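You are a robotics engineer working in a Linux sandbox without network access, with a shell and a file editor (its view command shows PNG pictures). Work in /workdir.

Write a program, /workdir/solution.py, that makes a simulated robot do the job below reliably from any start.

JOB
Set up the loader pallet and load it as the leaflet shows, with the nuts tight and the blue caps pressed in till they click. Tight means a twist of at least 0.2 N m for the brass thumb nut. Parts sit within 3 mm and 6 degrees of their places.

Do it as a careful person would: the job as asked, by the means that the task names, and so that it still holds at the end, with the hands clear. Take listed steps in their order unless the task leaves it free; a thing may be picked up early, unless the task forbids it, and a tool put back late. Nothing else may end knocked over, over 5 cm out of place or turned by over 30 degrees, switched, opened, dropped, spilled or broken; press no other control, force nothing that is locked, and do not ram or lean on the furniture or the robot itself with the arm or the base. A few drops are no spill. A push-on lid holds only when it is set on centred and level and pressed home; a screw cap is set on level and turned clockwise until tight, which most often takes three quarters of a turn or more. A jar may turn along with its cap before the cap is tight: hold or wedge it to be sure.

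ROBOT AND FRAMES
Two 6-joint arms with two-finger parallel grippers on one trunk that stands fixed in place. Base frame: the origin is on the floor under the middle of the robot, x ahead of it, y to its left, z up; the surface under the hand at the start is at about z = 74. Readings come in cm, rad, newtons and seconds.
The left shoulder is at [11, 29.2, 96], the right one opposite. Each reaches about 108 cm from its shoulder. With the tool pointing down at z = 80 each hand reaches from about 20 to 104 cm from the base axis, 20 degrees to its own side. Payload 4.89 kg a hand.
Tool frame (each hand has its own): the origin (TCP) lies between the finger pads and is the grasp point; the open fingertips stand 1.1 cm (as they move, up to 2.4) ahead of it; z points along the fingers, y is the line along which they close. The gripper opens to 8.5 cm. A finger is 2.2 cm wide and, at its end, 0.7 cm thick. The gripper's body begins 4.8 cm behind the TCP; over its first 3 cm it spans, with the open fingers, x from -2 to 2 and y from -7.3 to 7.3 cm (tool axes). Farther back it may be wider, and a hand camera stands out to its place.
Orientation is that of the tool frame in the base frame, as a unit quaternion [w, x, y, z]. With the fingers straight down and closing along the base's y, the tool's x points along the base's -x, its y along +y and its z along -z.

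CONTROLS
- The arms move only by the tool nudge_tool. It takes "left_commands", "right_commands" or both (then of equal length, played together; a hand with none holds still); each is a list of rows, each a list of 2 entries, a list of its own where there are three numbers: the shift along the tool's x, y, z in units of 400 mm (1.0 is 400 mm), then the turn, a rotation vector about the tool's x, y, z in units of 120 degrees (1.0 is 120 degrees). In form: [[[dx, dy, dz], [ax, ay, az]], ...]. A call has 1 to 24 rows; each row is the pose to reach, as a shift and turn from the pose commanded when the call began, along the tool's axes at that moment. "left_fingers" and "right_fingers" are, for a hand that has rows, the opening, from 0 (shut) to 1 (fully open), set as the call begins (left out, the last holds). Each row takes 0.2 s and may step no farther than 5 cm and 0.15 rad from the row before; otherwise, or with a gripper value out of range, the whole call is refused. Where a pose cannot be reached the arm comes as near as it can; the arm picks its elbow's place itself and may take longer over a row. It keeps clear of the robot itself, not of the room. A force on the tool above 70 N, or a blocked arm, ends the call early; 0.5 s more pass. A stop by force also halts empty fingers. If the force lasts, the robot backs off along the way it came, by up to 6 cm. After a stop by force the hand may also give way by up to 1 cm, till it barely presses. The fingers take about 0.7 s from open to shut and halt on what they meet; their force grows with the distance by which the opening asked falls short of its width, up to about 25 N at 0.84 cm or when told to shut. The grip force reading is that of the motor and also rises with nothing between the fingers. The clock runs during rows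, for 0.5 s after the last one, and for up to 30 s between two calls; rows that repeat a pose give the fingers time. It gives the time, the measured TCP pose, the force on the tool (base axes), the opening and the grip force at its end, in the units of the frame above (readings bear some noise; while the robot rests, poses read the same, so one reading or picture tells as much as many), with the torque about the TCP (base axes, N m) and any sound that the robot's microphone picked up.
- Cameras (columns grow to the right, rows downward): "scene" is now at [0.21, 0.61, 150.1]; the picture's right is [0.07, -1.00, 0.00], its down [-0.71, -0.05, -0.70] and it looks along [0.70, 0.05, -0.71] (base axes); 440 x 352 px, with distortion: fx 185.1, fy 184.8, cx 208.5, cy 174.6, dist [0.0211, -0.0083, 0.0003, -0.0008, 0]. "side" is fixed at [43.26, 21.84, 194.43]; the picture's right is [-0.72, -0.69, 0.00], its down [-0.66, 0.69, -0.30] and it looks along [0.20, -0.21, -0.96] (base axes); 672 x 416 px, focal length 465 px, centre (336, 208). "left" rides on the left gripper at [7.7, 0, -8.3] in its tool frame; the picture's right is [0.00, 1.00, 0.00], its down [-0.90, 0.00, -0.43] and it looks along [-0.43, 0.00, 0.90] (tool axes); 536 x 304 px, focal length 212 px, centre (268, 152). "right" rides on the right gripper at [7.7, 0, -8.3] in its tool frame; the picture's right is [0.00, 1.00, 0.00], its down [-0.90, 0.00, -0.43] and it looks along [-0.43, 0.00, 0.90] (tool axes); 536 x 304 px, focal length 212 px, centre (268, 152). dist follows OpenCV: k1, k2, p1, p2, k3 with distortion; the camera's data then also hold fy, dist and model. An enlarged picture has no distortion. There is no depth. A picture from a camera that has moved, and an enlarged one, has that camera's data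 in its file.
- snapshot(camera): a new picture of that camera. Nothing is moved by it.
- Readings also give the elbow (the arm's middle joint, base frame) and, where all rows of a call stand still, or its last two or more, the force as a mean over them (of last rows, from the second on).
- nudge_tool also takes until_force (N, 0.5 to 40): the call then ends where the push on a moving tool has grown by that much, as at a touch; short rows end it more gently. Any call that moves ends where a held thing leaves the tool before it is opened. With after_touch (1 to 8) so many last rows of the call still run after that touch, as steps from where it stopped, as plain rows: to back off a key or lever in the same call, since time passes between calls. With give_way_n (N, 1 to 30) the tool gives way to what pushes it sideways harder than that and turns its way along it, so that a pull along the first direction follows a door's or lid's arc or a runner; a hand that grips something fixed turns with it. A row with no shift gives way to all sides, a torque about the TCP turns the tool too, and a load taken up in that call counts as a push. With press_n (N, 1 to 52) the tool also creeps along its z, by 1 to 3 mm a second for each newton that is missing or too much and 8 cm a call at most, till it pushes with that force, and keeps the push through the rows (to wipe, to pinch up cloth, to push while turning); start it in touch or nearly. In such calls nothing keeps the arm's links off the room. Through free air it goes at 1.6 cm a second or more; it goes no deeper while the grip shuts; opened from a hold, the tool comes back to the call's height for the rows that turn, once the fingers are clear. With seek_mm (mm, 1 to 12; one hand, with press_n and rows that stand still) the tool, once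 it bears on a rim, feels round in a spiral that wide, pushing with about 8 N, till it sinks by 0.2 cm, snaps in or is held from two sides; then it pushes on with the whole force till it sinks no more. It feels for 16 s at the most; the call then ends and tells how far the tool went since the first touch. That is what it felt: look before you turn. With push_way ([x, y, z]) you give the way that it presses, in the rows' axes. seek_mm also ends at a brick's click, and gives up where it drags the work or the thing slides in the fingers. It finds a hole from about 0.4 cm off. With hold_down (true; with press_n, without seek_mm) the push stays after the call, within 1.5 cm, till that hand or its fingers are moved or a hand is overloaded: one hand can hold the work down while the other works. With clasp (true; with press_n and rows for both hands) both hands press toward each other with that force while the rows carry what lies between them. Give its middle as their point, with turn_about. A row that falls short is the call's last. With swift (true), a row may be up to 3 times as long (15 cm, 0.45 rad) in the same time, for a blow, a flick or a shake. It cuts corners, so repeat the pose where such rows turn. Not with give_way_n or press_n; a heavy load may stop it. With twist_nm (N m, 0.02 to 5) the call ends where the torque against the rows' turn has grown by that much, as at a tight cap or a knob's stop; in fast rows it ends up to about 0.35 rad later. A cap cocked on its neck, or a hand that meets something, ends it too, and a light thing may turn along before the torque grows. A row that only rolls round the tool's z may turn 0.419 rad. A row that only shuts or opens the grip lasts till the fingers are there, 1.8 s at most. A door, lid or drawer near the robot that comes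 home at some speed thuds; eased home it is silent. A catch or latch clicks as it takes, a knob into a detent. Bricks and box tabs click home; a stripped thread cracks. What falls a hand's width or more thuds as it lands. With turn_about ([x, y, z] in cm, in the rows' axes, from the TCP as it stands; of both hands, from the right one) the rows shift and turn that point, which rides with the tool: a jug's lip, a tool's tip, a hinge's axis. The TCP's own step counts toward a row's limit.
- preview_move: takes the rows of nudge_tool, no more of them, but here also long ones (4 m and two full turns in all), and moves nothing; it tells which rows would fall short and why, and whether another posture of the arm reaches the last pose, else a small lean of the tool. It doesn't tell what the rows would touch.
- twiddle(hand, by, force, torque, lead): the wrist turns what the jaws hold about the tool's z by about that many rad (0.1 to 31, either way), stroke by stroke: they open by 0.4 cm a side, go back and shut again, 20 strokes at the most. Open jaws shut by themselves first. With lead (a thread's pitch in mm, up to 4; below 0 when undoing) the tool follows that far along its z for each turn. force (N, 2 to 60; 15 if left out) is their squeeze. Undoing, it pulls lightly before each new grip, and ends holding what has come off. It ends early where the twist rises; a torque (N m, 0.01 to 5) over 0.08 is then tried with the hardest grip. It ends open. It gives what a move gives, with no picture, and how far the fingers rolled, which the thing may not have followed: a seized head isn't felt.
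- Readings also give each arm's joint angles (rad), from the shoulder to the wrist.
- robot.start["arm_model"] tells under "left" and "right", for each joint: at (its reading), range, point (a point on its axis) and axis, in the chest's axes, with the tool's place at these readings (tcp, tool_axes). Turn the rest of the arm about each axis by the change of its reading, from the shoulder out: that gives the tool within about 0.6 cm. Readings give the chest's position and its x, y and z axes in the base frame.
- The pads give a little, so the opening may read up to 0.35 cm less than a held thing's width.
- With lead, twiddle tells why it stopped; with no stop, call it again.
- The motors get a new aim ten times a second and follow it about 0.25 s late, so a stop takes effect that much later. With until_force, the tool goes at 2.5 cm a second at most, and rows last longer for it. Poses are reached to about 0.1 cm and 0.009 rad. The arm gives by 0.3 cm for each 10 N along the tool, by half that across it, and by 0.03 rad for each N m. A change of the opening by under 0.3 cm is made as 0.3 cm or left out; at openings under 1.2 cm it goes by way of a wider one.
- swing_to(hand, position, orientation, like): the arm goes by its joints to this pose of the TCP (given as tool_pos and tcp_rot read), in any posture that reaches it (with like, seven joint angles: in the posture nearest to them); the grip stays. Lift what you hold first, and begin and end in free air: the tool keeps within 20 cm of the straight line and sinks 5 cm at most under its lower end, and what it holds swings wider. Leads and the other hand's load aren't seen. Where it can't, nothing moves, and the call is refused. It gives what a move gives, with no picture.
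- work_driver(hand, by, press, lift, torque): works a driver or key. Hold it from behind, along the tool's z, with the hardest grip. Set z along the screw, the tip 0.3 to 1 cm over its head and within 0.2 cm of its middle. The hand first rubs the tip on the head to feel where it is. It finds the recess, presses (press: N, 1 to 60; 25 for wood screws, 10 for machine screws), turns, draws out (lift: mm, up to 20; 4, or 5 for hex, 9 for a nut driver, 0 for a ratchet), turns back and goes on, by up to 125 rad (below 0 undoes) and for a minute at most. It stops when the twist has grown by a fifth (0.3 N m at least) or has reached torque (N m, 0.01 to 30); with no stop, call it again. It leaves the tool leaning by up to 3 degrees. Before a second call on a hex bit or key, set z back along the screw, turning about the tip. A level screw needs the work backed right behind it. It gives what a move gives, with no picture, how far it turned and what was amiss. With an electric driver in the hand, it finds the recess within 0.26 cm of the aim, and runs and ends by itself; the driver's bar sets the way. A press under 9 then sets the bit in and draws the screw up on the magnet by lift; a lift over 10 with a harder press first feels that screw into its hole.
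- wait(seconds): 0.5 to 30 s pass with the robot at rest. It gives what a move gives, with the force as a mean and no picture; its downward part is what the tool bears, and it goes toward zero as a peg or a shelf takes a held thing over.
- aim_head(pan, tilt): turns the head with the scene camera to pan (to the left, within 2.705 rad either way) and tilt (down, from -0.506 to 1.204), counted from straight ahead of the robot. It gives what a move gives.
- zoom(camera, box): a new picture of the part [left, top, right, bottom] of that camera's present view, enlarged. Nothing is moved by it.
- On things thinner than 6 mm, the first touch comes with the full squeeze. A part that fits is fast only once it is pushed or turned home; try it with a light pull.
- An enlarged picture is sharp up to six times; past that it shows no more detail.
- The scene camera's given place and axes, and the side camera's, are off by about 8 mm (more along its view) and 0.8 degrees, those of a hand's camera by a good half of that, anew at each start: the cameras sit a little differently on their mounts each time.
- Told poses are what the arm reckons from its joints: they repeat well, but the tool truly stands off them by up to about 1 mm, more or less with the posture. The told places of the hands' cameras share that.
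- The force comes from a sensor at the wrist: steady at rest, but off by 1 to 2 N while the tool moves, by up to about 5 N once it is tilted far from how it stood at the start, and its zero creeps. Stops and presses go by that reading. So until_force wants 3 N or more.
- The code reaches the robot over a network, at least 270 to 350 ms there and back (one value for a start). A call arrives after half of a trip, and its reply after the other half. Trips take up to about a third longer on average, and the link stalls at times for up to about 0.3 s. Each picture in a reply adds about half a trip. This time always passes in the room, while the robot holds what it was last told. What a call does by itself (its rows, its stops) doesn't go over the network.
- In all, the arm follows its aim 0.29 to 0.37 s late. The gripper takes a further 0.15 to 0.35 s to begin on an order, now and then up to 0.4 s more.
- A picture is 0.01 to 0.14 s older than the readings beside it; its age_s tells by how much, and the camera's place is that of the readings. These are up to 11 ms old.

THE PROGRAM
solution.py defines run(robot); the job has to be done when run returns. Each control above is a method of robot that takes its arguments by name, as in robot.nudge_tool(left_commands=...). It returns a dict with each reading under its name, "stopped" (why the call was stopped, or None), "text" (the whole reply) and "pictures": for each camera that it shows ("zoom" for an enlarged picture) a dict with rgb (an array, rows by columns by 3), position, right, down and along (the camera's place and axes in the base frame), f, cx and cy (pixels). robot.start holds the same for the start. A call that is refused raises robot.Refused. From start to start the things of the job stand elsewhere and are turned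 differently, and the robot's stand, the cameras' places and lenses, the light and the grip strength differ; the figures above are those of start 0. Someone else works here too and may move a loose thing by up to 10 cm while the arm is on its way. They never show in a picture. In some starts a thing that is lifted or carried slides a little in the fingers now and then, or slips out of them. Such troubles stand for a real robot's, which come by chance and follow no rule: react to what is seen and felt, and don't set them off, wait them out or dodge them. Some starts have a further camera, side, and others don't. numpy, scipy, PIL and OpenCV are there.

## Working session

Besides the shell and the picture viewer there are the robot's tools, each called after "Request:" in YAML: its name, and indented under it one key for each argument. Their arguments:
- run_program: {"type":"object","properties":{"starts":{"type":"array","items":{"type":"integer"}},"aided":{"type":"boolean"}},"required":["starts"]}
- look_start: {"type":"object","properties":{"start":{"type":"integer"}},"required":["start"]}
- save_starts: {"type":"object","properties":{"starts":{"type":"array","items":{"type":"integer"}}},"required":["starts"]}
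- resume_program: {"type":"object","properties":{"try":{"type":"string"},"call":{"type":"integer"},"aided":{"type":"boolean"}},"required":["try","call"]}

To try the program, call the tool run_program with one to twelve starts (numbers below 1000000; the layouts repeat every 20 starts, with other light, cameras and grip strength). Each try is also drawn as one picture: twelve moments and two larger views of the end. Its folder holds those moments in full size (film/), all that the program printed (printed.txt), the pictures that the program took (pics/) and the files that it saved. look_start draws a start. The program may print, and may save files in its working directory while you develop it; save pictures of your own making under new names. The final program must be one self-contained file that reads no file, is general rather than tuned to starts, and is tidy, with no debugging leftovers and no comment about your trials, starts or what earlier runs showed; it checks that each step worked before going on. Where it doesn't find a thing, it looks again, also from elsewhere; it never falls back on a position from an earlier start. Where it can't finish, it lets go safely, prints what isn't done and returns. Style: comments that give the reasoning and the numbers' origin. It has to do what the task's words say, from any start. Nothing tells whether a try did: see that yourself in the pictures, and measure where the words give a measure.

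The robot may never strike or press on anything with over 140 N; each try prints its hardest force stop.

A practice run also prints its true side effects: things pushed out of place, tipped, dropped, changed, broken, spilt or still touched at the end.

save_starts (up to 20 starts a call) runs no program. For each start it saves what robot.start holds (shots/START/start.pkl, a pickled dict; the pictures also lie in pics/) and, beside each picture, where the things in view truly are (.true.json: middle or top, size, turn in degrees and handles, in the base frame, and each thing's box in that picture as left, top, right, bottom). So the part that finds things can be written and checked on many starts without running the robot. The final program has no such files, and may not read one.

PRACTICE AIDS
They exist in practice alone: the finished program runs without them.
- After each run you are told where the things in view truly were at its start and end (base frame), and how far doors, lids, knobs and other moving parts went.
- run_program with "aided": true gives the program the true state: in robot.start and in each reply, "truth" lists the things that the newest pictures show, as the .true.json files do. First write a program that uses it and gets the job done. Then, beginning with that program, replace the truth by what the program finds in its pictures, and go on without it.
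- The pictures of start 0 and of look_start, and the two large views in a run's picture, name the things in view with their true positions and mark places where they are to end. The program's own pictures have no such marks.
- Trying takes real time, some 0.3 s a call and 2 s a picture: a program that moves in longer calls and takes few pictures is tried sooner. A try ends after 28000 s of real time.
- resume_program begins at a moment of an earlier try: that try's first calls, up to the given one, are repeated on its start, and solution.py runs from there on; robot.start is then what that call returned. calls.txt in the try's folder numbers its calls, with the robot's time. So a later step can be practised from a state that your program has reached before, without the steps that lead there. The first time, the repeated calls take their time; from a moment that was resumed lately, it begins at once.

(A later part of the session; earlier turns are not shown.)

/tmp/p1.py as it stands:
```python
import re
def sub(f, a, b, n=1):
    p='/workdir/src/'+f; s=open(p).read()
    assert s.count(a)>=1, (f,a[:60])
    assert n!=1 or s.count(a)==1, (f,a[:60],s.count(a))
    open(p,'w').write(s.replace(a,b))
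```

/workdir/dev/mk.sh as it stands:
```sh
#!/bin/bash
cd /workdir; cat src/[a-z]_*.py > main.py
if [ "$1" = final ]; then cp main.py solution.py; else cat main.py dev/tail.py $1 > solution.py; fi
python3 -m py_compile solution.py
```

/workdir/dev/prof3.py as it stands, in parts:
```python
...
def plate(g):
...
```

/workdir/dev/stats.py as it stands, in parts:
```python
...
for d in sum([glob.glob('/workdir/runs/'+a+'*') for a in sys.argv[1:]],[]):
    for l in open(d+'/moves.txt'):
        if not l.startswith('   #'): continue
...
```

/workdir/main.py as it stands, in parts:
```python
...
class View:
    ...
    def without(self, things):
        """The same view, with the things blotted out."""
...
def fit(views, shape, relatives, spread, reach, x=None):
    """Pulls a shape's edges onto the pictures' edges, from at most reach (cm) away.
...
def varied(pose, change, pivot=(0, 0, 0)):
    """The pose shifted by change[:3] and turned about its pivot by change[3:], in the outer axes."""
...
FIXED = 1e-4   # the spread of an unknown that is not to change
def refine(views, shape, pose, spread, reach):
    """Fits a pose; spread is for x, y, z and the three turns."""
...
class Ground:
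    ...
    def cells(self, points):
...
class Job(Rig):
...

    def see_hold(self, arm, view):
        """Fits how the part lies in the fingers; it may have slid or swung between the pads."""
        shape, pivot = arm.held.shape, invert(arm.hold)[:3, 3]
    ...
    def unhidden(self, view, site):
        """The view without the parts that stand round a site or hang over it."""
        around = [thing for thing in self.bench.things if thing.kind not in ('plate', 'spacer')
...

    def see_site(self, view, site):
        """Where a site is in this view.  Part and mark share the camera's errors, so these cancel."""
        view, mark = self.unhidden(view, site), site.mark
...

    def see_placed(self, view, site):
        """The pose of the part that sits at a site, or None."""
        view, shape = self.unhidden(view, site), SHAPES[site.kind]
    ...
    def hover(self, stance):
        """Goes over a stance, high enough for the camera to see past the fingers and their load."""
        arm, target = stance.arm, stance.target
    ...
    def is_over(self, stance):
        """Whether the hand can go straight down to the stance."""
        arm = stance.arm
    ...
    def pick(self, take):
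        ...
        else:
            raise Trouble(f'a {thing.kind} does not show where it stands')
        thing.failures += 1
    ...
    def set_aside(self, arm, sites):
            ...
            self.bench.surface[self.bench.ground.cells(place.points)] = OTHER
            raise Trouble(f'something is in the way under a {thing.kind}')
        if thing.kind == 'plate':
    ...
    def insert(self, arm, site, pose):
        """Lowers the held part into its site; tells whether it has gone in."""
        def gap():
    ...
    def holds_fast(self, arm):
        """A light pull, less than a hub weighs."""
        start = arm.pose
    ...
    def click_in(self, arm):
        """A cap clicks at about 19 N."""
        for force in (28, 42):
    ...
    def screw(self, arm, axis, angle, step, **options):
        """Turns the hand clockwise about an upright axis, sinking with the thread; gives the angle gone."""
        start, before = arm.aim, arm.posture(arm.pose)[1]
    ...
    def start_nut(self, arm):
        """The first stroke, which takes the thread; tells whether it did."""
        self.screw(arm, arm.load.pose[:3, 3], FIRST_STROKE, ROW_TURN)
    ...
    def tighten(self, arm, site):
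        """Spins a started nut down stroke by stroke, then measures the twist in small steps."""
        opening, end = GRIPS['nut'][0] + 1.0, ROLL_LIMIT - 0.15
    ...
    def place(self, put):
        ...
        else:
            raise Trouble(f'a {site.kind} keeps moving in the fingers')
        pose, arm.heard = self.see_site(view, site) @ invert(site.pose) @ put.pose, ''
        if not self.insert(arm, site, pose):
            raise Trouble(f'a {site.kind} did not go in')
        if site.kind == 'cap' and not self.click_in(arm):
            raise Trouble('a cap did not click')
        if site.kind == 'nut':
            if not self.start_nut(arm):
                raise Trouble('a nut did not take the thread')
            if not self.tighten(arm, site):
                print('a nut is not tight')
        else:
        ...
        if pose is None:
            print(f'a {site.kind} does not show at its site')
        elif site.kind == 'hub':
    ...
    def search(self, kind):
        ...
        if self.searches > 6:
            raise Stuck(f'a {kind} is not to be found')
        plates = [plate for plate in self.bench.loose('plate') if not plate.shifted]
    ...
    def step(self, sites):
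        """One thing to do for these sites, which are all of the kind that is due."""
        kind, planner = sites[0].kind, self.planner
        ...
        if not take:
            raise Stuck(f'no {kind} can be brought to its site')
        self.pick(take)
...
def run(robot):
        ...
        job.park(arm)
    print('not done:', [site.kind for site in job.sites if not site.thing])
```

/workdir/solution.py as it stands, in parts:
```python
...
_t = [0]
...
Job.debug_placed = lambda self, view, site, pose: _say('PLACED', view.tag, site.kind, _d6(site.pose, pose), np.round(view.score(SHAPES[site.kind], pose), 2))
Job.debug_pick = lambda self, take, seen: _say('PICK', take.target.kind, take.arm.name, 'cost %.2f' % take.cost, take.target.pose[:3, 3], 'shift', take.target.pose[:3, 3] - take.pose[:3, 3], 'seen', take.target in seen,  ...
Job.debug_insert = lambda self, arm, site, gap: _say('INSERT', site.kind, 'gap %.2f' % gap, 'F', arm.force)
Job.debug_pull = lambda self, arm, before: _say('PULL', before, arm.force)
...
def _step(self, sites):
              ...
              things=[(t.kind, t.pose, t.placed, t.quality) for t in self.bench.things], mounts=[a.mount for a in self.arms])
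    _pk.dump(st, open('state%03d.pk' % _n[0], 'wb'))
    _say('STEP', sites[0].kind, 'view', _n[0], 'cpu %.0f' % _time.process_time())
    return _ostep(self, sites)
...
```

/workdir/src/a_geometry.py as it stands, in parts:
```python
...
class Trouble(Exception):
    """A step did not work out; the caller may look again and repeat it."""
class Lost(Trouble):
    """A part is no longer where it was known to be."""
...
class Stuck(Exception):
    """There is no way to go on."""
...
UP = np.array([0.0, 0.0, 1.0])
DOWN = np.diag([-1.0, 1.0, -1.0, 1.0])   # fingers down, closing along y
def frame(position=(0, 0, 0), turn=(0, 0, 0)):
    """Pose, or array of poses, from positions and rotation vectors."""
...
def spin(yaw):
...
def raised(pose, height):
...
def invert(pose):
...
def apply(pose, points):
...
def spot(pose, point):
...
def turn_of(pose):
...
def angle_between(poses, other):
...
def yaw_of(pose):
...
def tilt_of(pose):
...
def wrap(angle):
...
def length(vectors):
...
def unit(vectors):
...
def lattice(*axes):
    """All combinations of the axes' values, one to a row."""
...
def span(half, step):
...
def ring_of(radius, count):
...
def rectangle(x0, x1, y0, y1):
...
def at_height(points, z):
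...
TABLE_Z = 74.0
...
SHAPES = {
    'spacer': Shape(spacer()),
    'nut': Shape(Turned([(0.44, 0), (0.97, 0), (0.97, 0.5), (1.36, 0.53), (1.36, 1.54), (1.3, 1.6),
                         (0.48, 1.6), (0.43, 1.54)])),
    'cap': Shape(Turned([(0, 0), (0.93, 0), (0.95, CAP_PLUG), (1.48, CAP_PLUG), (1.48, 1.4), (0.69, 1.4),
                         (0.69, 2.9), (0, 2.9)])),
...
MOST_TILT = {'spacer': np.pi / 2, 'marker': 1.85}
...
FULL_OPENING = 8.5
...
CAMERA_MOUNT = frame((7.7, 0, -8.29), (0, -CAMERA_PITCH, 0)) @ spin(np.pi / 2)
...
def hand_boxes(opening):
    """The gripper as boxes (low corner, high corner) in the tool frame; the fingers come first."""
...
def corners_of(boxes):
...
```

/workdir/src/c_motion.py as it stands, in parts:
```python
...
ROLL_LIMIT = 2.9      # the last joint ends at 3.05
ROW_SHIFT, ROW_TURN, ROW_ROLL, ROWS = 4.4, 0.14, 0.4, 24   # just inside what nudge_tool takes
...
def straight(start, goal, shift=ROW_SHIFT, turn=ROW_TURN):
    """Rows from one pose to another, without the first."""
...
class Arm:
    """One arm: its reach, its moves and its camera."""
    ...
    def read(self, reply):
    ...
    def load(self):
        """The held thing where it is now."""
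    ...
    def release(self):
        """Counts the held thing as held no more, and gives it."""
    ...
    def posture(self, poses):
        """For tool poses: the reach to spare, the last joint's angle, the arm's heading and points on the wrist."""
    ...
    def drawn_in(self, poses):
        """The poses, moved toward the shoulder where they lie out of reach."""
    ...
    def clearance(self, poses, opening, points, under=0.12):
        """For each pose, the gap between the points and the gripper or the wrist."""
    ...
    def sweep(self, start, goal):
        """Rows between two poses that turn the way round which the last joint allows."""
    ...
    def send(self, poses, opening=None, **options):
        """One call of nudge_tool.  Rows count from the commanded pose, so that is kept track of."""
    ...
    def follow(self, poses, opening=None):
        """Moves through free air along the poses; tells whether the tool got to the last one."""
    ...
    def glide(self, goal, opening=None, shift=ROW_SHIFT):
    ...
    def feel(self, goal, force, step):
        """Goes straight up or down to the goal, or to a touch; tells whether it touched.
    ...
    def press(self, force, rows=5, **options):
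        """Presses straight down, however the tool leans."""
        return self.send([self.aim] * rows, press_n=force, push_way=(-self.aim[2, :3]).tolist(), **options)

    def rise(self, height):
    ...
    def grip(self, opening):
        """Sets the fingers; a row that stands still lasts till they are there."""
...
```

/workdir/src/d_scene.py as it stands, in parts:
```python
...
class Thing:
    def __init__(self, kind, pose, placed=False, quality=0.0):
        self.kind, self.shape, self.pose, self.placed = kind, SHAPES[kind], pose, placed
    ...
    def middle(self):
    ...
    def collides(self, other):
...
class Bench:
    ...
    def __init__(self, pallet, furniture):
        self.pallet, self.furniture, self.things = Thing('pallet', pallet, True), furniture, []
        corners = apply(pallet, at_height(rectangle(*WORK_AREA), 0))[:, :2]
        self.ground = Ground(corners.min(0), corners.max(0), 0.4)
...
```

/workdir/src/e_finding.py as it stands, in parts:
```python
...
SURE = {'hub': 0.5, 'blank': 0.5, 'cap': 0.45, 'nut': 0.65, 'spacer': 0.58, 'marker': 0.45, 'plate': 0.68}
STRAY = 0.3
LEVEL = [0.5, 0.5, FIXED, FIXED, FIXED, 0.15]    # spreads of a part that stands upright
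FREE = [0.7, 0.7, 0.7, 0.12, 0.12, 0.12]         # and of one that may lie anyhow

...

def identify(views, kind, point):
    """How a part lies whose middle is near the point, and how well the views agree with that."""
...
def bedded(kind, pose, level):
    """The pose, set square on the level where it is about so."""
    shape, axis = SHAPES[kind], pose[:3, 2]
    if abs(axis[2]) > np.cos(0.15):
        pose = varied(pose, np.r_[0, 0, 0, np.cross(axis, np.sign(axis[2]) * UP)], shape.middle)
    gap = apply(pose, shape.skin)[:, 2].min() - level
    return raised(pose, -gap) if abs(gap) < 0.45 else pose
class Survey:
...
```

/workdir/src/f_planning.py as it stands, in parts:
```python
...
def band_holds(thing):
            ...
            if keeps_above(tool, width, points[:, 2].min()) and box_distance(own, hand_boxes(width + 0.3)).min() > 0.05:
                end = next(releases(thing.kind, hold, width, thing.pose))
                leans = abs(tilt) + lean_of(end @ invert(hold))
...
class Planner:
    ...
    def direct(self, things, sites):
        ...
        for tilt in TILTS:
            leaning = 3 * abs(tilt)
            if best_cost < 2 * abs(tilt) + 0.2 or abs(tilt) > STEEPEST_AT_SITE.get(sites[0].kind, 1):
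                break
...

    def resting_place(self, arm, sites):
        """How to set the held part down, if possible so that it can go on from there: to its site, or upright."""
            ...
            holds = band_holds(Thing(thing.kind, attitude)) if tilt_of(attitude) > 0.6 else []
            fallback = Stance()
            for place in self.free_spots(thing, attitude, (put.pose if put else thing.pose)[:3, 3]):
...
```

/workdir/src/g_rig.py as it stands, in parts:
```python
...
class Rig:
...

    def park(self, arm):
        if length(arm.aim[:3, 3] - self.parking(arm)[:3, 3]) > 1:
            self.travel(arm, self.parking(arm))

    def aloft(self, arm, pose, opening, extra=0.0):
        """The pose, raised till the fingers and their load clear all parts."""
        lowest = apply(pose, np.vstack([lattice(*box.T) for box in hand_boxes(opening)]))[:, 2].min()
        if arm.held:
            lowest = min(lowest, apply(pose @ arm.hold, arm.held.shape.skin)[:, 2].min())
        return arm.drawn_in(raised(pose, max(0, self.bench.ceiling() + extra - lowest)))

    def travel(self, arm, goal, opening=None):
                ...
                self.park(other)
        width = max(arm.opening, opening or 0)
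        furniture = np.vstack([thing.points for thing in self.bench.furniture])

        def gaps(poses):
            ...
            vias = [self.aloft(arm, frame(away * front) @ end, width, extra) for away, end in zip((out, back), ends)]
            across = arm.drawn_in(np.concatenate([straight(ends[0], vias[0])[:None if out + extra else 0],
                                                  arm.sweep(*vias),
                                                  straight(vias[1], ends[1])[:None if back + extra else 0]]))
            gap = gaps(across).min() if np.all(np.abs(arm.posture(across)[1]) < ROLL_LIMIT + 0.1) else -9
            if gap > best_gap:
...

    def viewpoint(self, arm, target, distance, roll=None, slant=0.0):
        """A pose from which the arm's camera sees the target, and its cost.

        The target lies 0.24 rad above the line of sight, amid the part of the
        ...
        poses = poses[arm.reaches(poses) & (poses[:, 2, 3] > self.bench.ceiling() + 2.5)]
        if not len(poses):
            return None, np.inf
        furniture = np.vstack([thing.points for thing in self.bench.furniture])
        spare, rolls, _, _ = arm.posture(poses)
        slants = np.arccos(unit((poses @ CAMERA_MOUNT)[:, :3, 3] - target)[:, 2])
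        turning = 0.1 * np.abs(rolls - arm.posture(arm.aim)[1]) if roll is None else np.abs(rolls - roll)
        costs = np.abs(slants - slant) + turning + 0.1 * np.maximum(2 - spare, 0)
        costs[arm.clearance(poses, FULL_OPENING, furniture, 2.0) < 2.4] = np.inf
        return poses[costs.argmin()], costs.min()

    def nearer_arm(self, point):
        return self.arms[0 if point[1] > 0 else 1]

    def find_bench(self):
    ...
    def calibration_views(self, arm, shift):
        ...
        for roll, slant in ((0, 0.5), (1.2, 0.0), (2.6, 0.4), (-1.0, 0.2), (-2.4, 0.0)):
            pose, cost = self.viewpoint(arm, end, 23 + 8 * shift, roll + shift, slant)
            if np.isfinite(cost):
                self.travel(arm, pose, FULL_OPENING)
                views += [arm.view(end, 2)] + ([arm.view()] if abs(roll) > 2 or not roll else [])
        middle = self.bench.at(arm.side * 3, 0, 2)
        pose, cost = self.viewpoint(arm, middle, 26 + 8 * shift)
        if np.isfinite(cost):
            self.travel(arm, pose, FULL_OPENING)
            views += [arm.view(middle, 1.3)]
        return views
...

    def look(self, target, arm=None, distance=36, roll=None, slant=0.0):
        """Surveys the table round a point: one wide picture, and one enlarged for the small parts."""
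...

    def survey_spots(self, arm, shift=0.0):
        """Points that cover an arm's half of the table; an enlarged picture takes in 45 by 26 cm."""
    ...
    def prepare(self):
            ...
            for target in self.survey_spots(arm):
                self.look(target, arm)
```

```bash
cd /workdir; cat > /tmp/p2.py <<'E'
exec(open('/tmp/p1.py').read())
P='f_planning.py'
sub(P,'''            leaning = 3 * abs(tilt)
            if best_cost < 2 * abs(tilt) + 0.2 or''','''            leaning = 2 * abs(tilt)
            if best_cost < leaning + 0.2 or''')
sub(P,"end = next(releases(thing.kind, hold, width, thing.pose))","end = next(releases(thing.kind, hold, width, thing.pose), thing.pose)")
F='e_finding.py'
sub(F,'''    """The pose, set square on the level where it is about so."""
    shape, axis = SHAPES[kind], pose[:3, 2]
    if abs(axis[2]) > np.cos(0.15):
        pose = varied(pose, np.r_[0, 0, 0, np.cross(axis, np.sign(axis[2]) * UP)], shape.middle)
''','''    """The pose, set square and on the level where it is about so."""
    shape, excess = SHAPES[kind], wrap(4 * tilt_of(pose)) / 4    # over a whole number of right angles
    if abs(excess) < 0.13:
        pose = varied(pose, np.r_[0, 0, 0, excess * unit(np.cross(pose[:3, 2], UP))], shape.middle)
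''')
G='g_rig.py'
sub(G,'''    def aloft(self, arm, pose, opening, extra=0.0):
        """The pose, raised till the fingers and their load clear all parts."""
        lowest = apply(pose, np.vstack([lattice(*box.T) for box in hand_boxes(opening)]))[:, 2].min()
        if arm.held:
            lowest = min(lowest, apply(pose @ arm.hold, arm.held.shape.skin)[:, 2].min())
        return arm.drawn_in(raised(pose, max(0, self.bench.ceiling() + extra - lowest)))
''','''    def aloft(self, arm, poses, opening, extra=0.0):
        """The poses, raised till the hand and its load clear all parts."""
        points = np.vstack([corners_of(hand_boxes(opening))] + ([apply(arm.hold, arm.held.shape.skin)] if arm.held else []))
        lowest = apply(poses, points)[..., 2].min(-1)
        return arm.drawn_in(raised(poses, np.maximum(0, self.bench.ceiling() + extra - lowest)))
''')
sub(G,'''            across = arm.drawn_in(np.concatenate([straight(ends[0], vias[0])[:None if out + extra else 0],
                                                  arm.sweep(*vias),
                                                  straight(vias[1], ends[1])[:None if back + extra else 0]]))
''','''            across = np.concatenate([straight(ends[0], vias[0])[:None if out + extra else 0], arm.sweep(*vias),
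                                     straight(vias[1], ends[1])[:None if back + extra else 0]])
            across = self.aloft(arm, across, width)
''')
sub(G,'''    def viewpoint(self, arm, target, distance, roll=None, slant=0.0):
        """A pose from which the arm's camera sees the target, and its cost.
''','''    def viewpoint(self, arm, target, distance, roll=None, slant=0.0, obstacles=None):
        """A pose from which the arm's camera sees the target, if given past the obstacles; or None.
''')
sub(G,'''        if not len(poses):
            return None, np.inf
        furniture = np.vstack([thing.points for thing in self.bench.furniture])
        spare, rolls, _, _ = arm.posture(poses)
        slants = np.arccos(unit((poses @ CAMERA_MOUNT)[:, :3, 3] - target)[:, 2])
        turning = 0.1 * np.abs(rolls - arm.posture(arm.aim)[1]) if roll is None else np.abs(rolls - roll)
        costs = np.abs(slants - slant) + turning + 0.1 * np.maximum(2 - spare, 0)
        costs[arm.clearance(poses, FULL_OPENING, furniture, 2.0) < 2.4] = np.inf
        return poses[costs.argmin()], costs.min()

    def nearer_arm(self, point):
        return self.arms[0 if point[1] > 0 else 1]
''','''        if len(poses):
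            poses = poses[arm.clearance(poses, FULL_OPENING, self.bench.furniture_points, 2.0) > 2.4]
        if not len(poses):
            return None
        spare, rolls, _, _ = arm.posture(poses)
        eyes = (poses @ CAMERA_MOUNT)[:, :3, 3]
        turning = 0.1 * np.abs(rolls - arm.posture(arm.aim)[1]) if roll is None else np.abs(rolls - roll)
        costs = np.abs(np.arccos(unit(eyes - target)[:, 2]) - slant) + turning + 0.1 * np.maximum(2 - spare, 0)
        if obstacles is not None:
            costs += obstruction(obstacles, target, eyes)
        return poses[costs.argmin()]

    def face(self, target, distance, arms=None, **viewing):
        """Brings a hand's camera over the target; gives that arm, or None.

        The arm that is at work comes first unless the target is well on the other's side.
        """
        for arm in arms or sorted(self.arms, key=lambda arm: 20 * self.is_parked(arm) - arm.side * target[1]):
            pose = self.viewpoint(arm, target, distance, **viewing)
            if pose is not None:
                self.travel(arm, pose, FULL_OPENING)
                return arm
        return None
''')
sub(G,'''    def park(self, arm):
        if length(arm.aim[:3, 3] - self.parking(arm)[:3, 3]) > 1:
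''','''    def is_parked(self, arm):
        return length(arm.aim[:3, 3] - self.parking(arm)[:3, 3]) < 1

    def park(self, arm):
        if not self.is_parked(arm):
''')
sub(G,'''        width = max(arm.opening, opening or 0)
        furniture = np.vstack([thing.points for thing in self.bench.furniture])
''','''        width, furniture = max(arm.opening, opening or 0), self.bench.furniture_points
''')
sub(G,'''            pose, cost = self.viewpoint(arm, end, 23 + 8 * shift, roll + shift, slant)
            if np.isfinite(cost):
                self.travel(arm, pose, FULL_OPENING)
''','''            if self.face(end, 23 + 8 * shift, [arm], roll=roll + shift, slant=slant):
''')
sub(G,'''        pose, cost = self.viewpoint(arm, middle, 26 + 8 * shift)
        if np.isfinite(cost):
            self.travel(arm, pose, FULL_OPENING)
''','''        if self.face(middle, 26 + 8 * shift, [arm]):
''')
s=open('/workdir/src/g_rig.py').read()
a=s.index('    def look(self'); b=s.index('    def survey_spots')
s=s[:a]+'''    def look(self, target, distance, arms=None, **viewing):
        """Surveys the table round a point: one wide picture, and one enlarged for the small parts, which it gives."""
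        arm, survey = self.face(target, distance, arms, **viewing), None
        for zoom in (1, 2) if arm else ():
            survey = Survey(arm.view(target, zoom), self.bench)
            survey.update()
        return survey

    def examine(self, kind, point):
        """Looks closely from two sides; if a loose part of this kind lies there, it is entered as it lies."""
        views, box = [], point + (SHAPES[kind].size + 1.7) * lattice(*[(-1, 1)] * 3) * [1, 1, 0.3]
        for roll in (-1.3, 1.3):
            arm = self.face(point, 21, roll=roll, slant=0.4, obstacles=self.bench.obstacles())
            if not arm:
                return False
            views.append(arm.view(box, 4))
        pose, score = identify(views, kind, point)
        thing = Thing(kind, bedded(kind, pose, self.bench.level(point)), quality=np.inf)
        rivals = [other for other in self.bench.things if other.collides(thing)]
        if score < IDENTIFIED or any(other.placed or other.kind != kind for other in rivals):
            return False
        self.bench.things[:] = [other for other in self.bench.things if other not in rivals] + [thing]
        return True

    def seek(self, kind, target, **viewing):
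        """Looks round a point for a part that is not known yet, however it lies; tells whether it found one."""
        known = self.bench.loose(kind)
        survey = self.look(target, 30, **viewing)
        new = [thing for thing in self.bench.loose(kind) if thing not in known]
        if kind == 'plate' or not survey:
            return bool(new)
        for thing in new:    # from above, a part on its head looks much the same
            self.examine(kind, thing.middle)
        strays = itertools.islice(survey.strays(kind), 3 if self.bench.lacks(kind) else 0)
        return bool(new) or any(self.examine(kind, point) for point, _ in strays)

'''+s[b:]
s=s.replace("self.look(target, arm)","self.look(target, 36, [arm] + [other for other in self.arms if other is not arm])")
open('/workdir/src/g_rig.py','w').write(s)
sub('d_scene.py','''        corners = apply(pallet, at_height(rectangle(*WORK_AREA)''','''        self.furniture_points = np.vstack([thing.points for thing in furniture])
        corners = apply(pallet, at_height(rectangle(*WORK_AREA)''')
sub(F,'STRAY = 0.3\n','STRAY = 0.3\nIDENTIFIED = 0.4\n')
E
python3 /tmp/p2.py
cat > src/h_job.py <<'E'


# --------------------------------------------------------------------- job

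PITCH = 0.125         # of the studs, M8
NUT_PERCH = 0.7       # a nut rests this high over the plate before it is turned
TIGHT = 0.2           # N m, from the job
TOUCH = 4.0           # N; the reading wanders by up to 2 N in a move
SEATED = 0.25         # a part that ends higher than this may stand on something
FASTENED = ('nut', 'cap')


class Job(Rig):
    def __init__(self, robot):
        super().__init__(robot)
        self.sites, self.planner = [], None
        self.strayed = []     # parts that have to be found again
        self.stance = None    # the last one that a hand went to
        self.searches = 0     # in a row without a find

    # ---- seeing a part in the fingers and at its site

    def see_hold(self, arm, view):
        """Fits how the part lies in the fingers; it may have slid or swung between the pads."""
        shape, pivot, is_plate = arm.held.shape, invert(arm.hold)[:3, 3], arm.held.kind == 'plate'

        def fitted(start, spread, reach):
            spread = [*spread, 0.1 if is_plate else FIXED]
            x = fit([view], shape, lambda x: [invert(arm.mount) @ varied(start, x, pivot)], spread, reach)
            return varied(start, x, pivot)

        def score(hold):
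            return view.score(shape, view.tool @ hold)[0]

        if is_plate:
            swings = lattice([0], [0], [0, 0.4, 0.8], [0], span(0.3, 0.03), span(0.21, 0.03))
            tries = [view.search(shape, view.tool @ varied(arm.hold, swings, pivot), 0.45)]
        else:
            slides = [lattice(span(1, 0.2), [0], np.arange(-0.6, 2.5, 0.2), [0], [pitch], [0])
                      for pitch in span(MOST_TILT.get(arm.held.kind, np.pi), np.pi / 16)]
            tries = [view.search(shape, view.tool @ varied(arm.hold, slide, shape.middle), 0.25) for slide in slides]
        likeliest = [invert(view.tool) @ pose for pose, _ in sorted(tries, key=lambda found: -found[1])[:3]]
        near, *far = (fitted(start, [0.5, 0.1, 0.5, 0.03, 0.1], 0.5) for start in [arm.hold, *likeliest])
        # The camera tells a slide along the fingers poorly from one across them, so
        # each freer fit has to be clearly better than the one before.
        hold = near if is_plate else fitted(arm.hold, [0.3, 0.1, FIXED, FIXED, FIXED], 0.3)
        if score(near) > score(hold) + 0.1:
            hold = near
        if max(map(score, far)) > max(score(hold), score(near), 0.3) + 0.1:
            hold = max(far, key=score)
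        arm.hold = hold

    def unhidden(self, view, site):
        """The view without the parts that stand round a site or hang over it."""
        around = [thing for thing in self.bench.things if thing.kind not in ('plate', 'spacer')
                  and length(thing.pose[:2, 3] - site.pose[:2, 3]) > 1]
        return view.without(around + ([view.arm.load] if view.arm.held else []))

    def see_site(self, view, site):
        """Where a site is in this view.  Part and mark share the camera's errors, so these cancel."""
        view, mark = self.unhidden(view, site), site.mark
        turn = 0.005 if mark.shape.radius > 5 else FIXED
        pose = refine([view], mark.shape, mark.pose, [0.15, 0.15, FIXED, FIXED, FIXED, turn], 0.3)
        if view.score(mark.shape, pose)[0] < 0.4:
            return site.pose
        return pose @ invert(mark.pose) @ site.pose

    def see_placed(self, view, site):
        """The pose of the part that sits at a site, or None."""
        view = self.unhidden(view, site)
        pose = settle([view], site.kind, site.pose)
        return pose if view.score(SHAPES[site.kind], pose)[0] > 0.35 and site.seats(pose) else None

    def confirm(self, site, view):
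        """Checks that a part sits at its site, in this view or else in a closer one; gives its pose."""
        thing, pose = site.thing, self.see_placed(view, site)
        if pose is None:
            arm = self.face(thing.middle, 24, obstacles=self.bench.obstacles([thing]))
            pose = self.see_placed(arm.view(thing.points, 3), site) if arm else None
        if pose is None:
            site.thing, site.fault, thing.placed = None, None, False
            raise Lost(thing, 'does not show at its site')
        return pose

    def inspect(self):
        """Looks over the pallet for parts that have left their sites.  Spacers lie hidden; nuts and caps are fast."""
        arm = self.face(self.bench.at(0, 0, 2), 36)
        if arm:
            view = arm.view(self.bench.pallet.points, 2)
            for site in self.sites:
                if site.thing and site.kind not in ('spacer', *FASTENED):
                    self.confirm(site, view)

    # ---- taking and letting go

    def hover(self, stance):
        """Goes over a stance, high enough for the camera to see past the fingers and their load."""
        arm, target, self.stance = stance.arm, stance.target, stance
        height = 8 if not arm.held else (target.depth if isinstance(target, Site) else 0) + 3.5
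        opening = None if arm.held else stance.opening
        self.travel(arm, self.aloft(arm, raised(stance.tool, height), opening or arm.opening), opening)

    def is_over(self, stance):
        """Whether the hand can go straight down to the stance."""
        arm = stance.arm
        above = arm.drawn_in(raised(stance.tool, arm.aim[2, 3] - stance.tool[2, 3]))
        return length(above[:3, 3] - arm.aim[:3, 3]) < 1.5 and angle_between(above, arm.aim) < 0.12

    def pick(self, take):
        arm, thing = take.arm, take.target
        for _ in range(3):
            self.hover(take)
            thing.quality = 0    # this view comes last and is the nearest
            Survey(arm.view(), self.bench).update()
            if thing not in self.bench.things:
                raise Lost(thing, 'has gone from its place')
            take = self.planner.likewise(take, thing)
            if not take:
                return
            if self.is_over(take):
                break
        else:
            raise Lost(thing, 'does not show where it stands')
        if abs(arm.opening - take.opening) > 0.3:
            arm.grip(take.opening)
        if arm.feel(take.tool, TOUCH, 0.5):
            if arm.pose[2, 3] > take.tool[2, 3] + 0.3:
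                self.planner.failed.append(take.tool)
                raise Lost(thing, 'is not where the fingers went down')
            arm.rise(0.2)    # that was the table
        arm.grip(0)
        if abs(arm.opening - take.width) > 0.3:
            arm.grip(take.opening)
            self.planner.failed.append(take.tool)
            raise Lost(thing, 'was missed by the fingers')
        self.bench.things.remove(thing)
        arm.held, arm.hold, thing.failures = thing, take.hold.copy(), 0
        arm.hold[[0, 2], 3] = (invert(arm.pose) @ take.pose)[[0, 2], 3]    # along y the pads centre it
        arm.rise(3)

    def let_go(self, arm, opening):
        thing = arm.release()
        self.bench.things.append(thing)
        arm.grip(opening)
        return thing

    def set_aside(self, arm, sites):
        """Puts the held part down on a free spot, as nearly upright as the hold allows."""
        thing, origin, stance = arm.held, arm.held.middle, self.planner.resting_place(arm, sites)
        if stance:
            self.hover(stance)
            view = arm.view()
            self.see_hold(arm, view)
            Survey(view, self.bench).update()
            stance = self.planner.loaded(arm, stance.target)
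        if not stance:
            raise Trouble(f'there is no room to put down a {thing.kind}')
        if not self.is_over(stance):
            self.hover(stance)
        if not arm.feel(raised(stance.tool, 1), TOUCH, 0.5):
            arm.feel(raised(stance.tool, -0.2), TOUCH, 0.2)
        thing.failures += 1
        # If it stops early at one spot after another, the part hangs lower than is thought.
        if arm.pose[2, 3] > stance.tool[2, 3] + 0.6 and thing.failures < 5:
            self.bench.surface[self.bench.ground.cells(stance.target.points)] = OTHER
            raise Trouble(f'something is in the way under a {thing.kind}')
        settles = thing.kind != 'plate' and tilt_of(stance.pose) > 0.05
        self.let_go(arm, stance.opening + settles)
        thing.pose, thing.shifted = stance.pose, True
        arm.rise(3)
        if settles:
            self.strayed.append(thing)
        elif thing.kind == 'plate':
            self.look(origin, 30)    # it may have hidden something

    # ---- fitting

    def insert(self, arm, site, pose):
        """Lowers the held part into its site; tells whether it has gone in."""
        def gap():
            return arm.load.pose[2, 3] - pose[2, 3] - perch

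        perch = {'nut': NUT_PERCH, 'cap': 0.11}.get(site.kind, 0)   # a cap stands proud till it is pressed
        goal = pose @ invert(arm.hold)
        if not arm.feel(raised(goal, site.depth + 0.5), TOUCH, 0.5):
            arm.feel(raised(goal, perch - 0.15), TOUCH + 1, 0.2)
        # A nut on the stud's rim is hardly higher than one on its middle, so it always feels round.
        if site.kind == 'nut' or SEATED < gap() < site.depth + 0.3:
            arm.press(8, seek_mm=3 if site.kind == 'nut' else 4)
            if gap() > SEATED:
                arm.feel(raised(arm.aim, -gap() - 0.15), TOUCH + 1, 0.2)
        # A part on a rim is a whole depth too high; under half of that it has only slid in the fingers.
        return abs(gap()) < {'nut': 0.35, 'plate': 0.35}.get(site.kind, site.depth / 2)

    def holds_fast(self, arm):
        """A light pull, less than a hub weighs."""
        start = arm.pose
        arm.glide(start)
        before = arm.force[2]
        arm.glide(raised(start, 0.22))
        fast = arm.force[2] < before - 2.5
        arm.glide(start)
        return fast

    def click_in(self, arm):
        """A cap clicks at about 19 N."""
        arm.heard = ''
        for force in (28, 42):
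            arm.press(force, 8)
            if 'snap' in arm.heard or 'click' in arm.heard:
                return True
        return self.holds_fast(arm)

    def screw(self, arm, axis, angle, step, **options):
        """Turns the hand clockwise about an upright axis, sinking with the thread; gives the angle gone."""
        start, before = arm.aim, arm.posture(arm.pose)[1]
        angles = np.linspace(0, angle, int(np.ceil(abs(angle) / step)) + 1)[1:]
        rows = frame(axis - np.outer(np.maximum(angles, 0) * PITCH / (2 * np.pi), UP)) @ spin(-angles) @ frame(-axis) @ start
        for part in np.array_split(rows, (len(rows) - 1) // ROWS + 1):
            stopped = arm.send(part, **options)['stopped']
            if stopped:
                break
        return before - arm.posture(arm.pose)[1], stopped

    def start_nut(self, arm):
        """The first stroke, which takes the thread; tells whether it did."""
        self.screw(arm, arm.load.pose[:3, 3], FIRST_STROKE, ROW_TURN)
        return self.holds_fast(arm)

    def tighten(self, arm, site, axis, opening):
        """Spins a started nut down stroke by stroke, then measures the twist in small steps."""
        end, hold = ROLL_LIMIT - 0.15, ideal_hold('nut', 0)
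        for _ in range(14):    # twice as many as the thread takes
            upright = frame(axis) @ spin(yaw_of(arm.aim @ DOWN)) @ invert(hold)
            arm.glide(upright)
            self.screw(arm, axis, arm.posture(upright)[1] - end, ROW_ROLL)
            zero = arm.twist
            arm.grip(0)
            if abs(arm.opening - GRIPS['nut'][0]) > 0.3:
                arm.grip(opening)
                return False
            near = axis[2] - site.pose[2, 3] < 0.2
            gone, stopped = self.screw(arm, axis, 2 * end - 0.4, ROW_ROLL / (2 if near else 1), twist_nm=0.12)
            axis = axis - gone * PITCH / (2 * np.pi) * UP
            twists = [0]
            while stopped and len(twists) < 16 and max(twists) < 1.5 * TIGHT:
                self.screw(arm, axis, 0.04, 0.04)
                twists.append(arm.twist - zero)
            arm.grip(opening)
            if max(twists) > 1.2 * TIGHT:
                return True
        return False

    def fill(self, site, thing, pose):
        site.thing, thing.placed, thing.pose = thing, True, pose
        # A hub has 2 mm of play in its pocket, and its cap has to follow.
        for cap in self.sites:
            if site.kind == 'hub' and cap.kind == 'cap' and cap.mark.collides(thing):
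                cap.pose, cap.mark.pose = pose @ invert(cap.mark.pose) @ cap.pose, pose

    def place(self, put):
        arm, site, thing = put.arm, put.target, put.arm.held
        thing.failures += 1
        for _ in range(3):
            self.hover(put)
            view = arm.view(np.vstack([arm.load.points, Thing(site.kind, site.pose).points]), 4)
            self.see_hold(arm, view)
            put = self.planner.loaded(arm, site)
            if not put:
                return
            if self.is_over(put):
                break
        else:
            raise Trouble(f'a {site.kind} keeps moving in the fingers')
        if not self.insert(arm, site, self.see_site(view, site) @ invert(site.pose) @ put.pose):
            raise Trouble(f'a {site.kind} did not go in')
        if site.kind == 'cap' and not self.click_in(arm):
            raise Trouble('a cap did not click')
        if site.kind == 'nut' and not self.start_nut(arm):
            raise Trouble('a nut did not take the thread')
        opening = GRIPS['nut'][0] + 1.0 if site.kind == 'nut' else put.opening
        axis = self.let_go(arm, opening).pose[:3, 3]
        self.fill(site, thing, site.pose)
        if site.kind == 'nut':
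            site.fault = 'is not tight'
            if self.tighten(arm, site, axis, opening):
                site.fault = None
        arm.rise(3)
        # The twist and the click have proved a nut and a cap; the others are looked at.
        if site.fault or site.kind not in FASTENED:
            self.travel(arm, self.aloft(arm, raised(put.tool, 8), arm.opening))
            self.fill(site, thing, self.confirm(site, arm.view(thing.points, 3)))

    # ---- the order of work

    def recover(self, thing):
        """Looks for a part round the place where it was last known."""
        if thing in self.bench.things:
            self.bench.things.remove(thing)
        for offset in [(0, 0), *ring_of(14, 4)]:
            if self.seek(thing.kind, np.r_[thing.middle[:2] + offset, TABLE_Z]) or not self.bench.lacks(thing.kind):
                return

    def search(self, kind):
        """Looks for a part all over the table from other places, then under the plates."""
        self.searches += 1
        if self.searches > 5:
            raise Stuck(f'a {kind} is not to be found')
        plates = [plate for plate in self.bench.loose('plate') if not plate.shifted]
        if plates and self.searches > 1:
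            # Spacers and nuts are laid out on the left, so the plate there is the likelier one.
            take = self.planner.first([max(plates, key=lambda plate: plate.pose[1, 3])])
            if take:
                return self.pick(take)
        for arm in self.arms:
            for target in self.survey_spots(arm, 9 * (-1) ** self.searches):
                if self.seek(kind, target, slant=0.1 * self.searches):
                    return

    def step(self, sites):
        """One thing to do for these sites, which are all of the kind that is due."""
        kind, planner = sites[0].kind, self.planner
        for arm in self.arms:
            if arm.held:
                baffled = arm.held.failures >= 2    # a fresh grip may help, or something is amiss on the pallet
                ready = arm.held.kind == kind and not is_fallen(arm.held) and not baffled
                put = cheapest(planner.loaded(arm, site) for site in sites if ready)
                if put:
                    return self.place(put)
                self.set_aside(arm, sites)
                return self.inspect() if baffled else None
        if self.strayed:
            self.recover(self.strayed[-1])
            self.strayed.pop()
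            return
        things = self.bench.loose(kind)
        if not things:
            return self.search(kind)
        self.searches = 0
        for site, thing in itertools.product(sites, things):
            if kind not in FASTENED and site.seats(thing.pose):    # it has fallen into place
                return self.fill(site, thing, thing.pose)
        take = planner.direct(things, sites)
        if not take:
            # It goes by way of a free spot, unless something else has to move first.
            take = planner.first(things)
            if not (take and planner.first(sites, [take.target])):
                take = planner.culprit(sites if take else things)
        if not take:
            raise Stuck(f'no {kind} can be brought to its site')
        self.pick(take)

    def work(self):
        """Goes on step by step.  The 20 parts take two steps each; the rest is for mishaps."""
        troubles = 0
        for _ in range(160):
            self.stance = None
            try:
                if not self.sites:
                    self.prepare()
                    self.sites, self.planner = lay_out(self.bench.pallet.pose), Planner(self.bench, self.arms)
                waiting = [site for site in self.sites if not site.thing]
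                if not waiting:
                    return self.inspect()
                self.step([site for site in waiting if site.kind == waiting[0].kind])
            except (Trouble, self.robot.Refused) as trouble:
                print(trouble)
                troubles += 1
                if troubles > (25 if self.sites else 2):
                    raise Stuck('too much has gone wrong')
                if isinstance(trouble, Lost):
                    self.strayed.append(trouble.thing)
                elif self.stance:
                    self.planner.failed.append(self.stance.tool)
        raise Stuck('the work does not get on')

    def lower(self, arm):
        """Lets go of a part for which no spot was found, once it bears on whatever is beneath."""
        arm.feel(raised(arm.aim, TABLE_Z - arm.load.points[:, 2].min() - 0.5), TOUCH, 0.5)
        self.let_go(arm, arm.opening + 1.5)
        arm.rise(3)

    def withdraw(self):
        """Puts down whatever is held and takes the hands clear, whichever of that can be done."""
        for arm in self.arms if self.bench else ():
            for action in (lambda: arm.held and self.set_aside(arm, []), lambda: arm.held and self.lower(arm),
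                           lambda: self.park(arm)):
                try:
                    action()
                except (Trouble, self.robot.Refused) as trouble:
                    print(trouble)

    def report(self):
        left = [f'a {site.kind} {site.fault or "is not in place"}' for site in self.sites if site.fault or not site.thing]
        if not self.sites:
            left = ['nothing has been fitted']
        print('not done: ' + '; '.join(left) if left else 'done')


def run(robot):
    job = Job(robot)
    try:
        job.work()
    except Stuck as reason:
        print('giving up:', reason)
    finally:
        job.withdraw()
        job.report()
E
cat > dev/tail.py <<'E'


# ======== development hooks ========
import pickle as _pk, sys as _sys, time as _time, traceback as _tb
_n = [0]; _t = [0]
np.set_printoptions(suppress=True, precision=2, linewidth=200)
_log = open('moves.txt', 'w')
def _say(*a):
    _log.write('   # ' + ' '.join(str(x) for x in a) + '\n'); _log.flush()
def _d6(a, b, pivot=(0, 0, 0)):
    return np.r_[spot(b, pivot) - spot(a, pivot), np.degrees(turn_of(b @ invert(a)))].round(2)
def _att(p): return '%s tilt %.0f dir %.0f' % (p[:3, 3].round(2), np.degrees(tilt_of(p)), np.degrees(np.arctan2(p[1, 2], p[0, 2])))
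def _wrap(cls, name, after=None, before=None):
    old = getattr(cls, name) if cls else globals()[name]
    def _w(*a, **k):
        memo = before(*a, **k) if before else None
        r = old(*a, **k)
        if after: after(memo, r, *a, **k)
        return r
    if cls: setattr(cls, name, _w)
    else: globals()[name] = _w
def _callers(skip=1):
    f = _sys._getframe(skip + 1); names = []
    while f and f.f_code.co_name != 'run':
        if f.f_code.co_name[0] not in '_<': names.append(f.f_code.co_name)
        f = f.f_back
    return names
def _vi(m, r, self, picture, arm=None):
    self.tag = '%03d_%s' % (_n[0], [n for n in _callers() if n != 'view'][0]); _n[0] += 1
    d = dict(picture); d['png'] = cv2.imencode('.png', d.pop('rgb'))[1]
    if arm: d.update(arm=arm.name, pose=arm.pose, opening=arm.opening, mount=arm.mount, held=arm.held and arm.held.kind, hold=arm.hold)
    _pk.dump(d, open('v%s.pkl' % self.tag, 'wb'))
_wrap(View, '__init__', _vi)
_oread = Arm.read
def _read(self, r):
    _oread(self, r); self._r = r; _t[0] = r['t']; return r
Arm.read = _read
_os = Arm.send
def _send(self, poses, opening=None, **o):
    try: return _os(self, poses, opening, **o)
    finally:
        r = self._r; o.pop('push_way', 0)
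        _log.write('%.1f %s %s rows %d op %s %s -> %s err %s roll %.2f lean %.0f F %s Mz %.2f w %.2f %s %s\n' % (r['t'], self.name[0], '<'.join(_callers(0)[:3]), len(poses), opening and round(opening, 2), o or '', np.round(self.pose[:3, 3], 2).tolist(), np.round(self.pose[:3, 3] - poses[-1][:3, 3], 2).tolist(), self.posture(self.pose)[1], np.degrees(lean_of(self.pose)), self.force.tolist(), self.twist, self.opening, (r.get('stopped') or '')[:110], ' | '.join(l[:200] for l in r['text'].split('\n') if not l.startswith(('left', 'right', 't:', 'chest', 'head ', 'stopped')))[:300]))
        _log.flush()
Arm.send = _send
_wrap(Job, 'see_hold', lambda old, r, self, arm, view: _say('HOLD', view.tag, arm.held.kind, _d6(old, arm.hold, invert(old)[:3, 3]), np.round([view.score(arm.held.shape, view.tool @ h)[0] for h in (old, arm.hold)], 2)), lambda self, arm, view: arm.hold)
_wrap(Job, 'see_site', lambda m, r, self, view, site: _say('SITE', view.tag, site.mark.kind.replace(' ', '_'), _d6(site.pose, r), 'fallback' if r is site.pose else ''))
_wrap(Job, 'see_placed', lambda m, r, self, view, site: _say('PLACED', view.tag, site.kind, *(('NONE', np.round(self.unhidden(view, site).score(SHAPES[site.kind], settle([view], site.kind, site.pose)), 2)) if r is None else (_d6(site.pose, r), np.round(self.unhidden(view, site).score(SHAPES[site.kind], r), 2)))))
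_wrap(Job, 'pick', None, lambda self, take: _say('PICK', take.target.kind, take.arm.name, 'cost %.2f' % take.cost, _att(take.target.pose), 'lean %.0f width %.1f' % (np.degrees(lean_of(take.tool)), take.width), ''.join(sorted(t.kind[0] for t in self.bench.loose()))))
_wrap(Job, 'insert', lambda m, r, self, arm, site, pose: _say('INSERT', site.kind, 'gap %.2f' % (arm.load.pose[2, 3] - pose[2, 3] - {'nut': NUT_PERCH, 'cap': 0.11}.get(site.kind, 0)), r, 'xy', (arm.load.pose - pose)[:2, 3]))
_wrap(Job, 'tighten', lambda m, r, *a: _say('TIGHT', r))
_wrap(Planner, 'resting_place', lambda m, r, self, arm, sites: _say('REST', arm.held.kind, r and (_att(r.pose), 'lean %.0f cost %.2f' % (np.degrees(lean_of(r.tool)), r.cost)), 'cpu %.0f' % (_time.process_time() - m)), lambda *a: _time.process_time())
_wrap(None, 'identify', lambda m, r, views, kind, point: _say('IDENT', views[0].tag, kind, 'at', point, '->', _att(r[0]), 'score %.2f' % r[1], 'cpu %.0f' % (_time.process_time() - m)), lambda *a: _time.process_time())
_ostr = Survey.strays
def _strays(self, kind):
    for p, s in _ostr(self, kind):
        _say('STRAY', self.view.tag, kind, p, '%.2f' % s); yield p, s
Survey.strays = _strays
_print = print
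def print(*a):
    _print('%.0f' % _t[0], *a); _say('PRINT', *a)
def _state(self, what):
    st = dict(pallet=self.bench.pallet.pose, furniture=[(t.kind, t.pose) for t in self.bench.furniture], surface=self.bench.surface,
              things=[(t.kind, t.pose, t.placed, t.quality) for t in self.bench.things], mounts=[a.mount for a in self.arms])
    _pk.dump(st, open('state%03d.pk' % _n[0], 'wb'))
    _say('STEP', what, 'view', _n[0], 'cpu %.0f' % _time.process_time())
_wrap(Job, 'step', None, lambda self, sites: _state(self, sites[0].kind))
_orun = run
def run(robot):
    try: _orun(robot)
    except Exception: _print(_tb.format_exc()[-900:])
E
dev/mk.sh && echo ok
```

```text
ok
```

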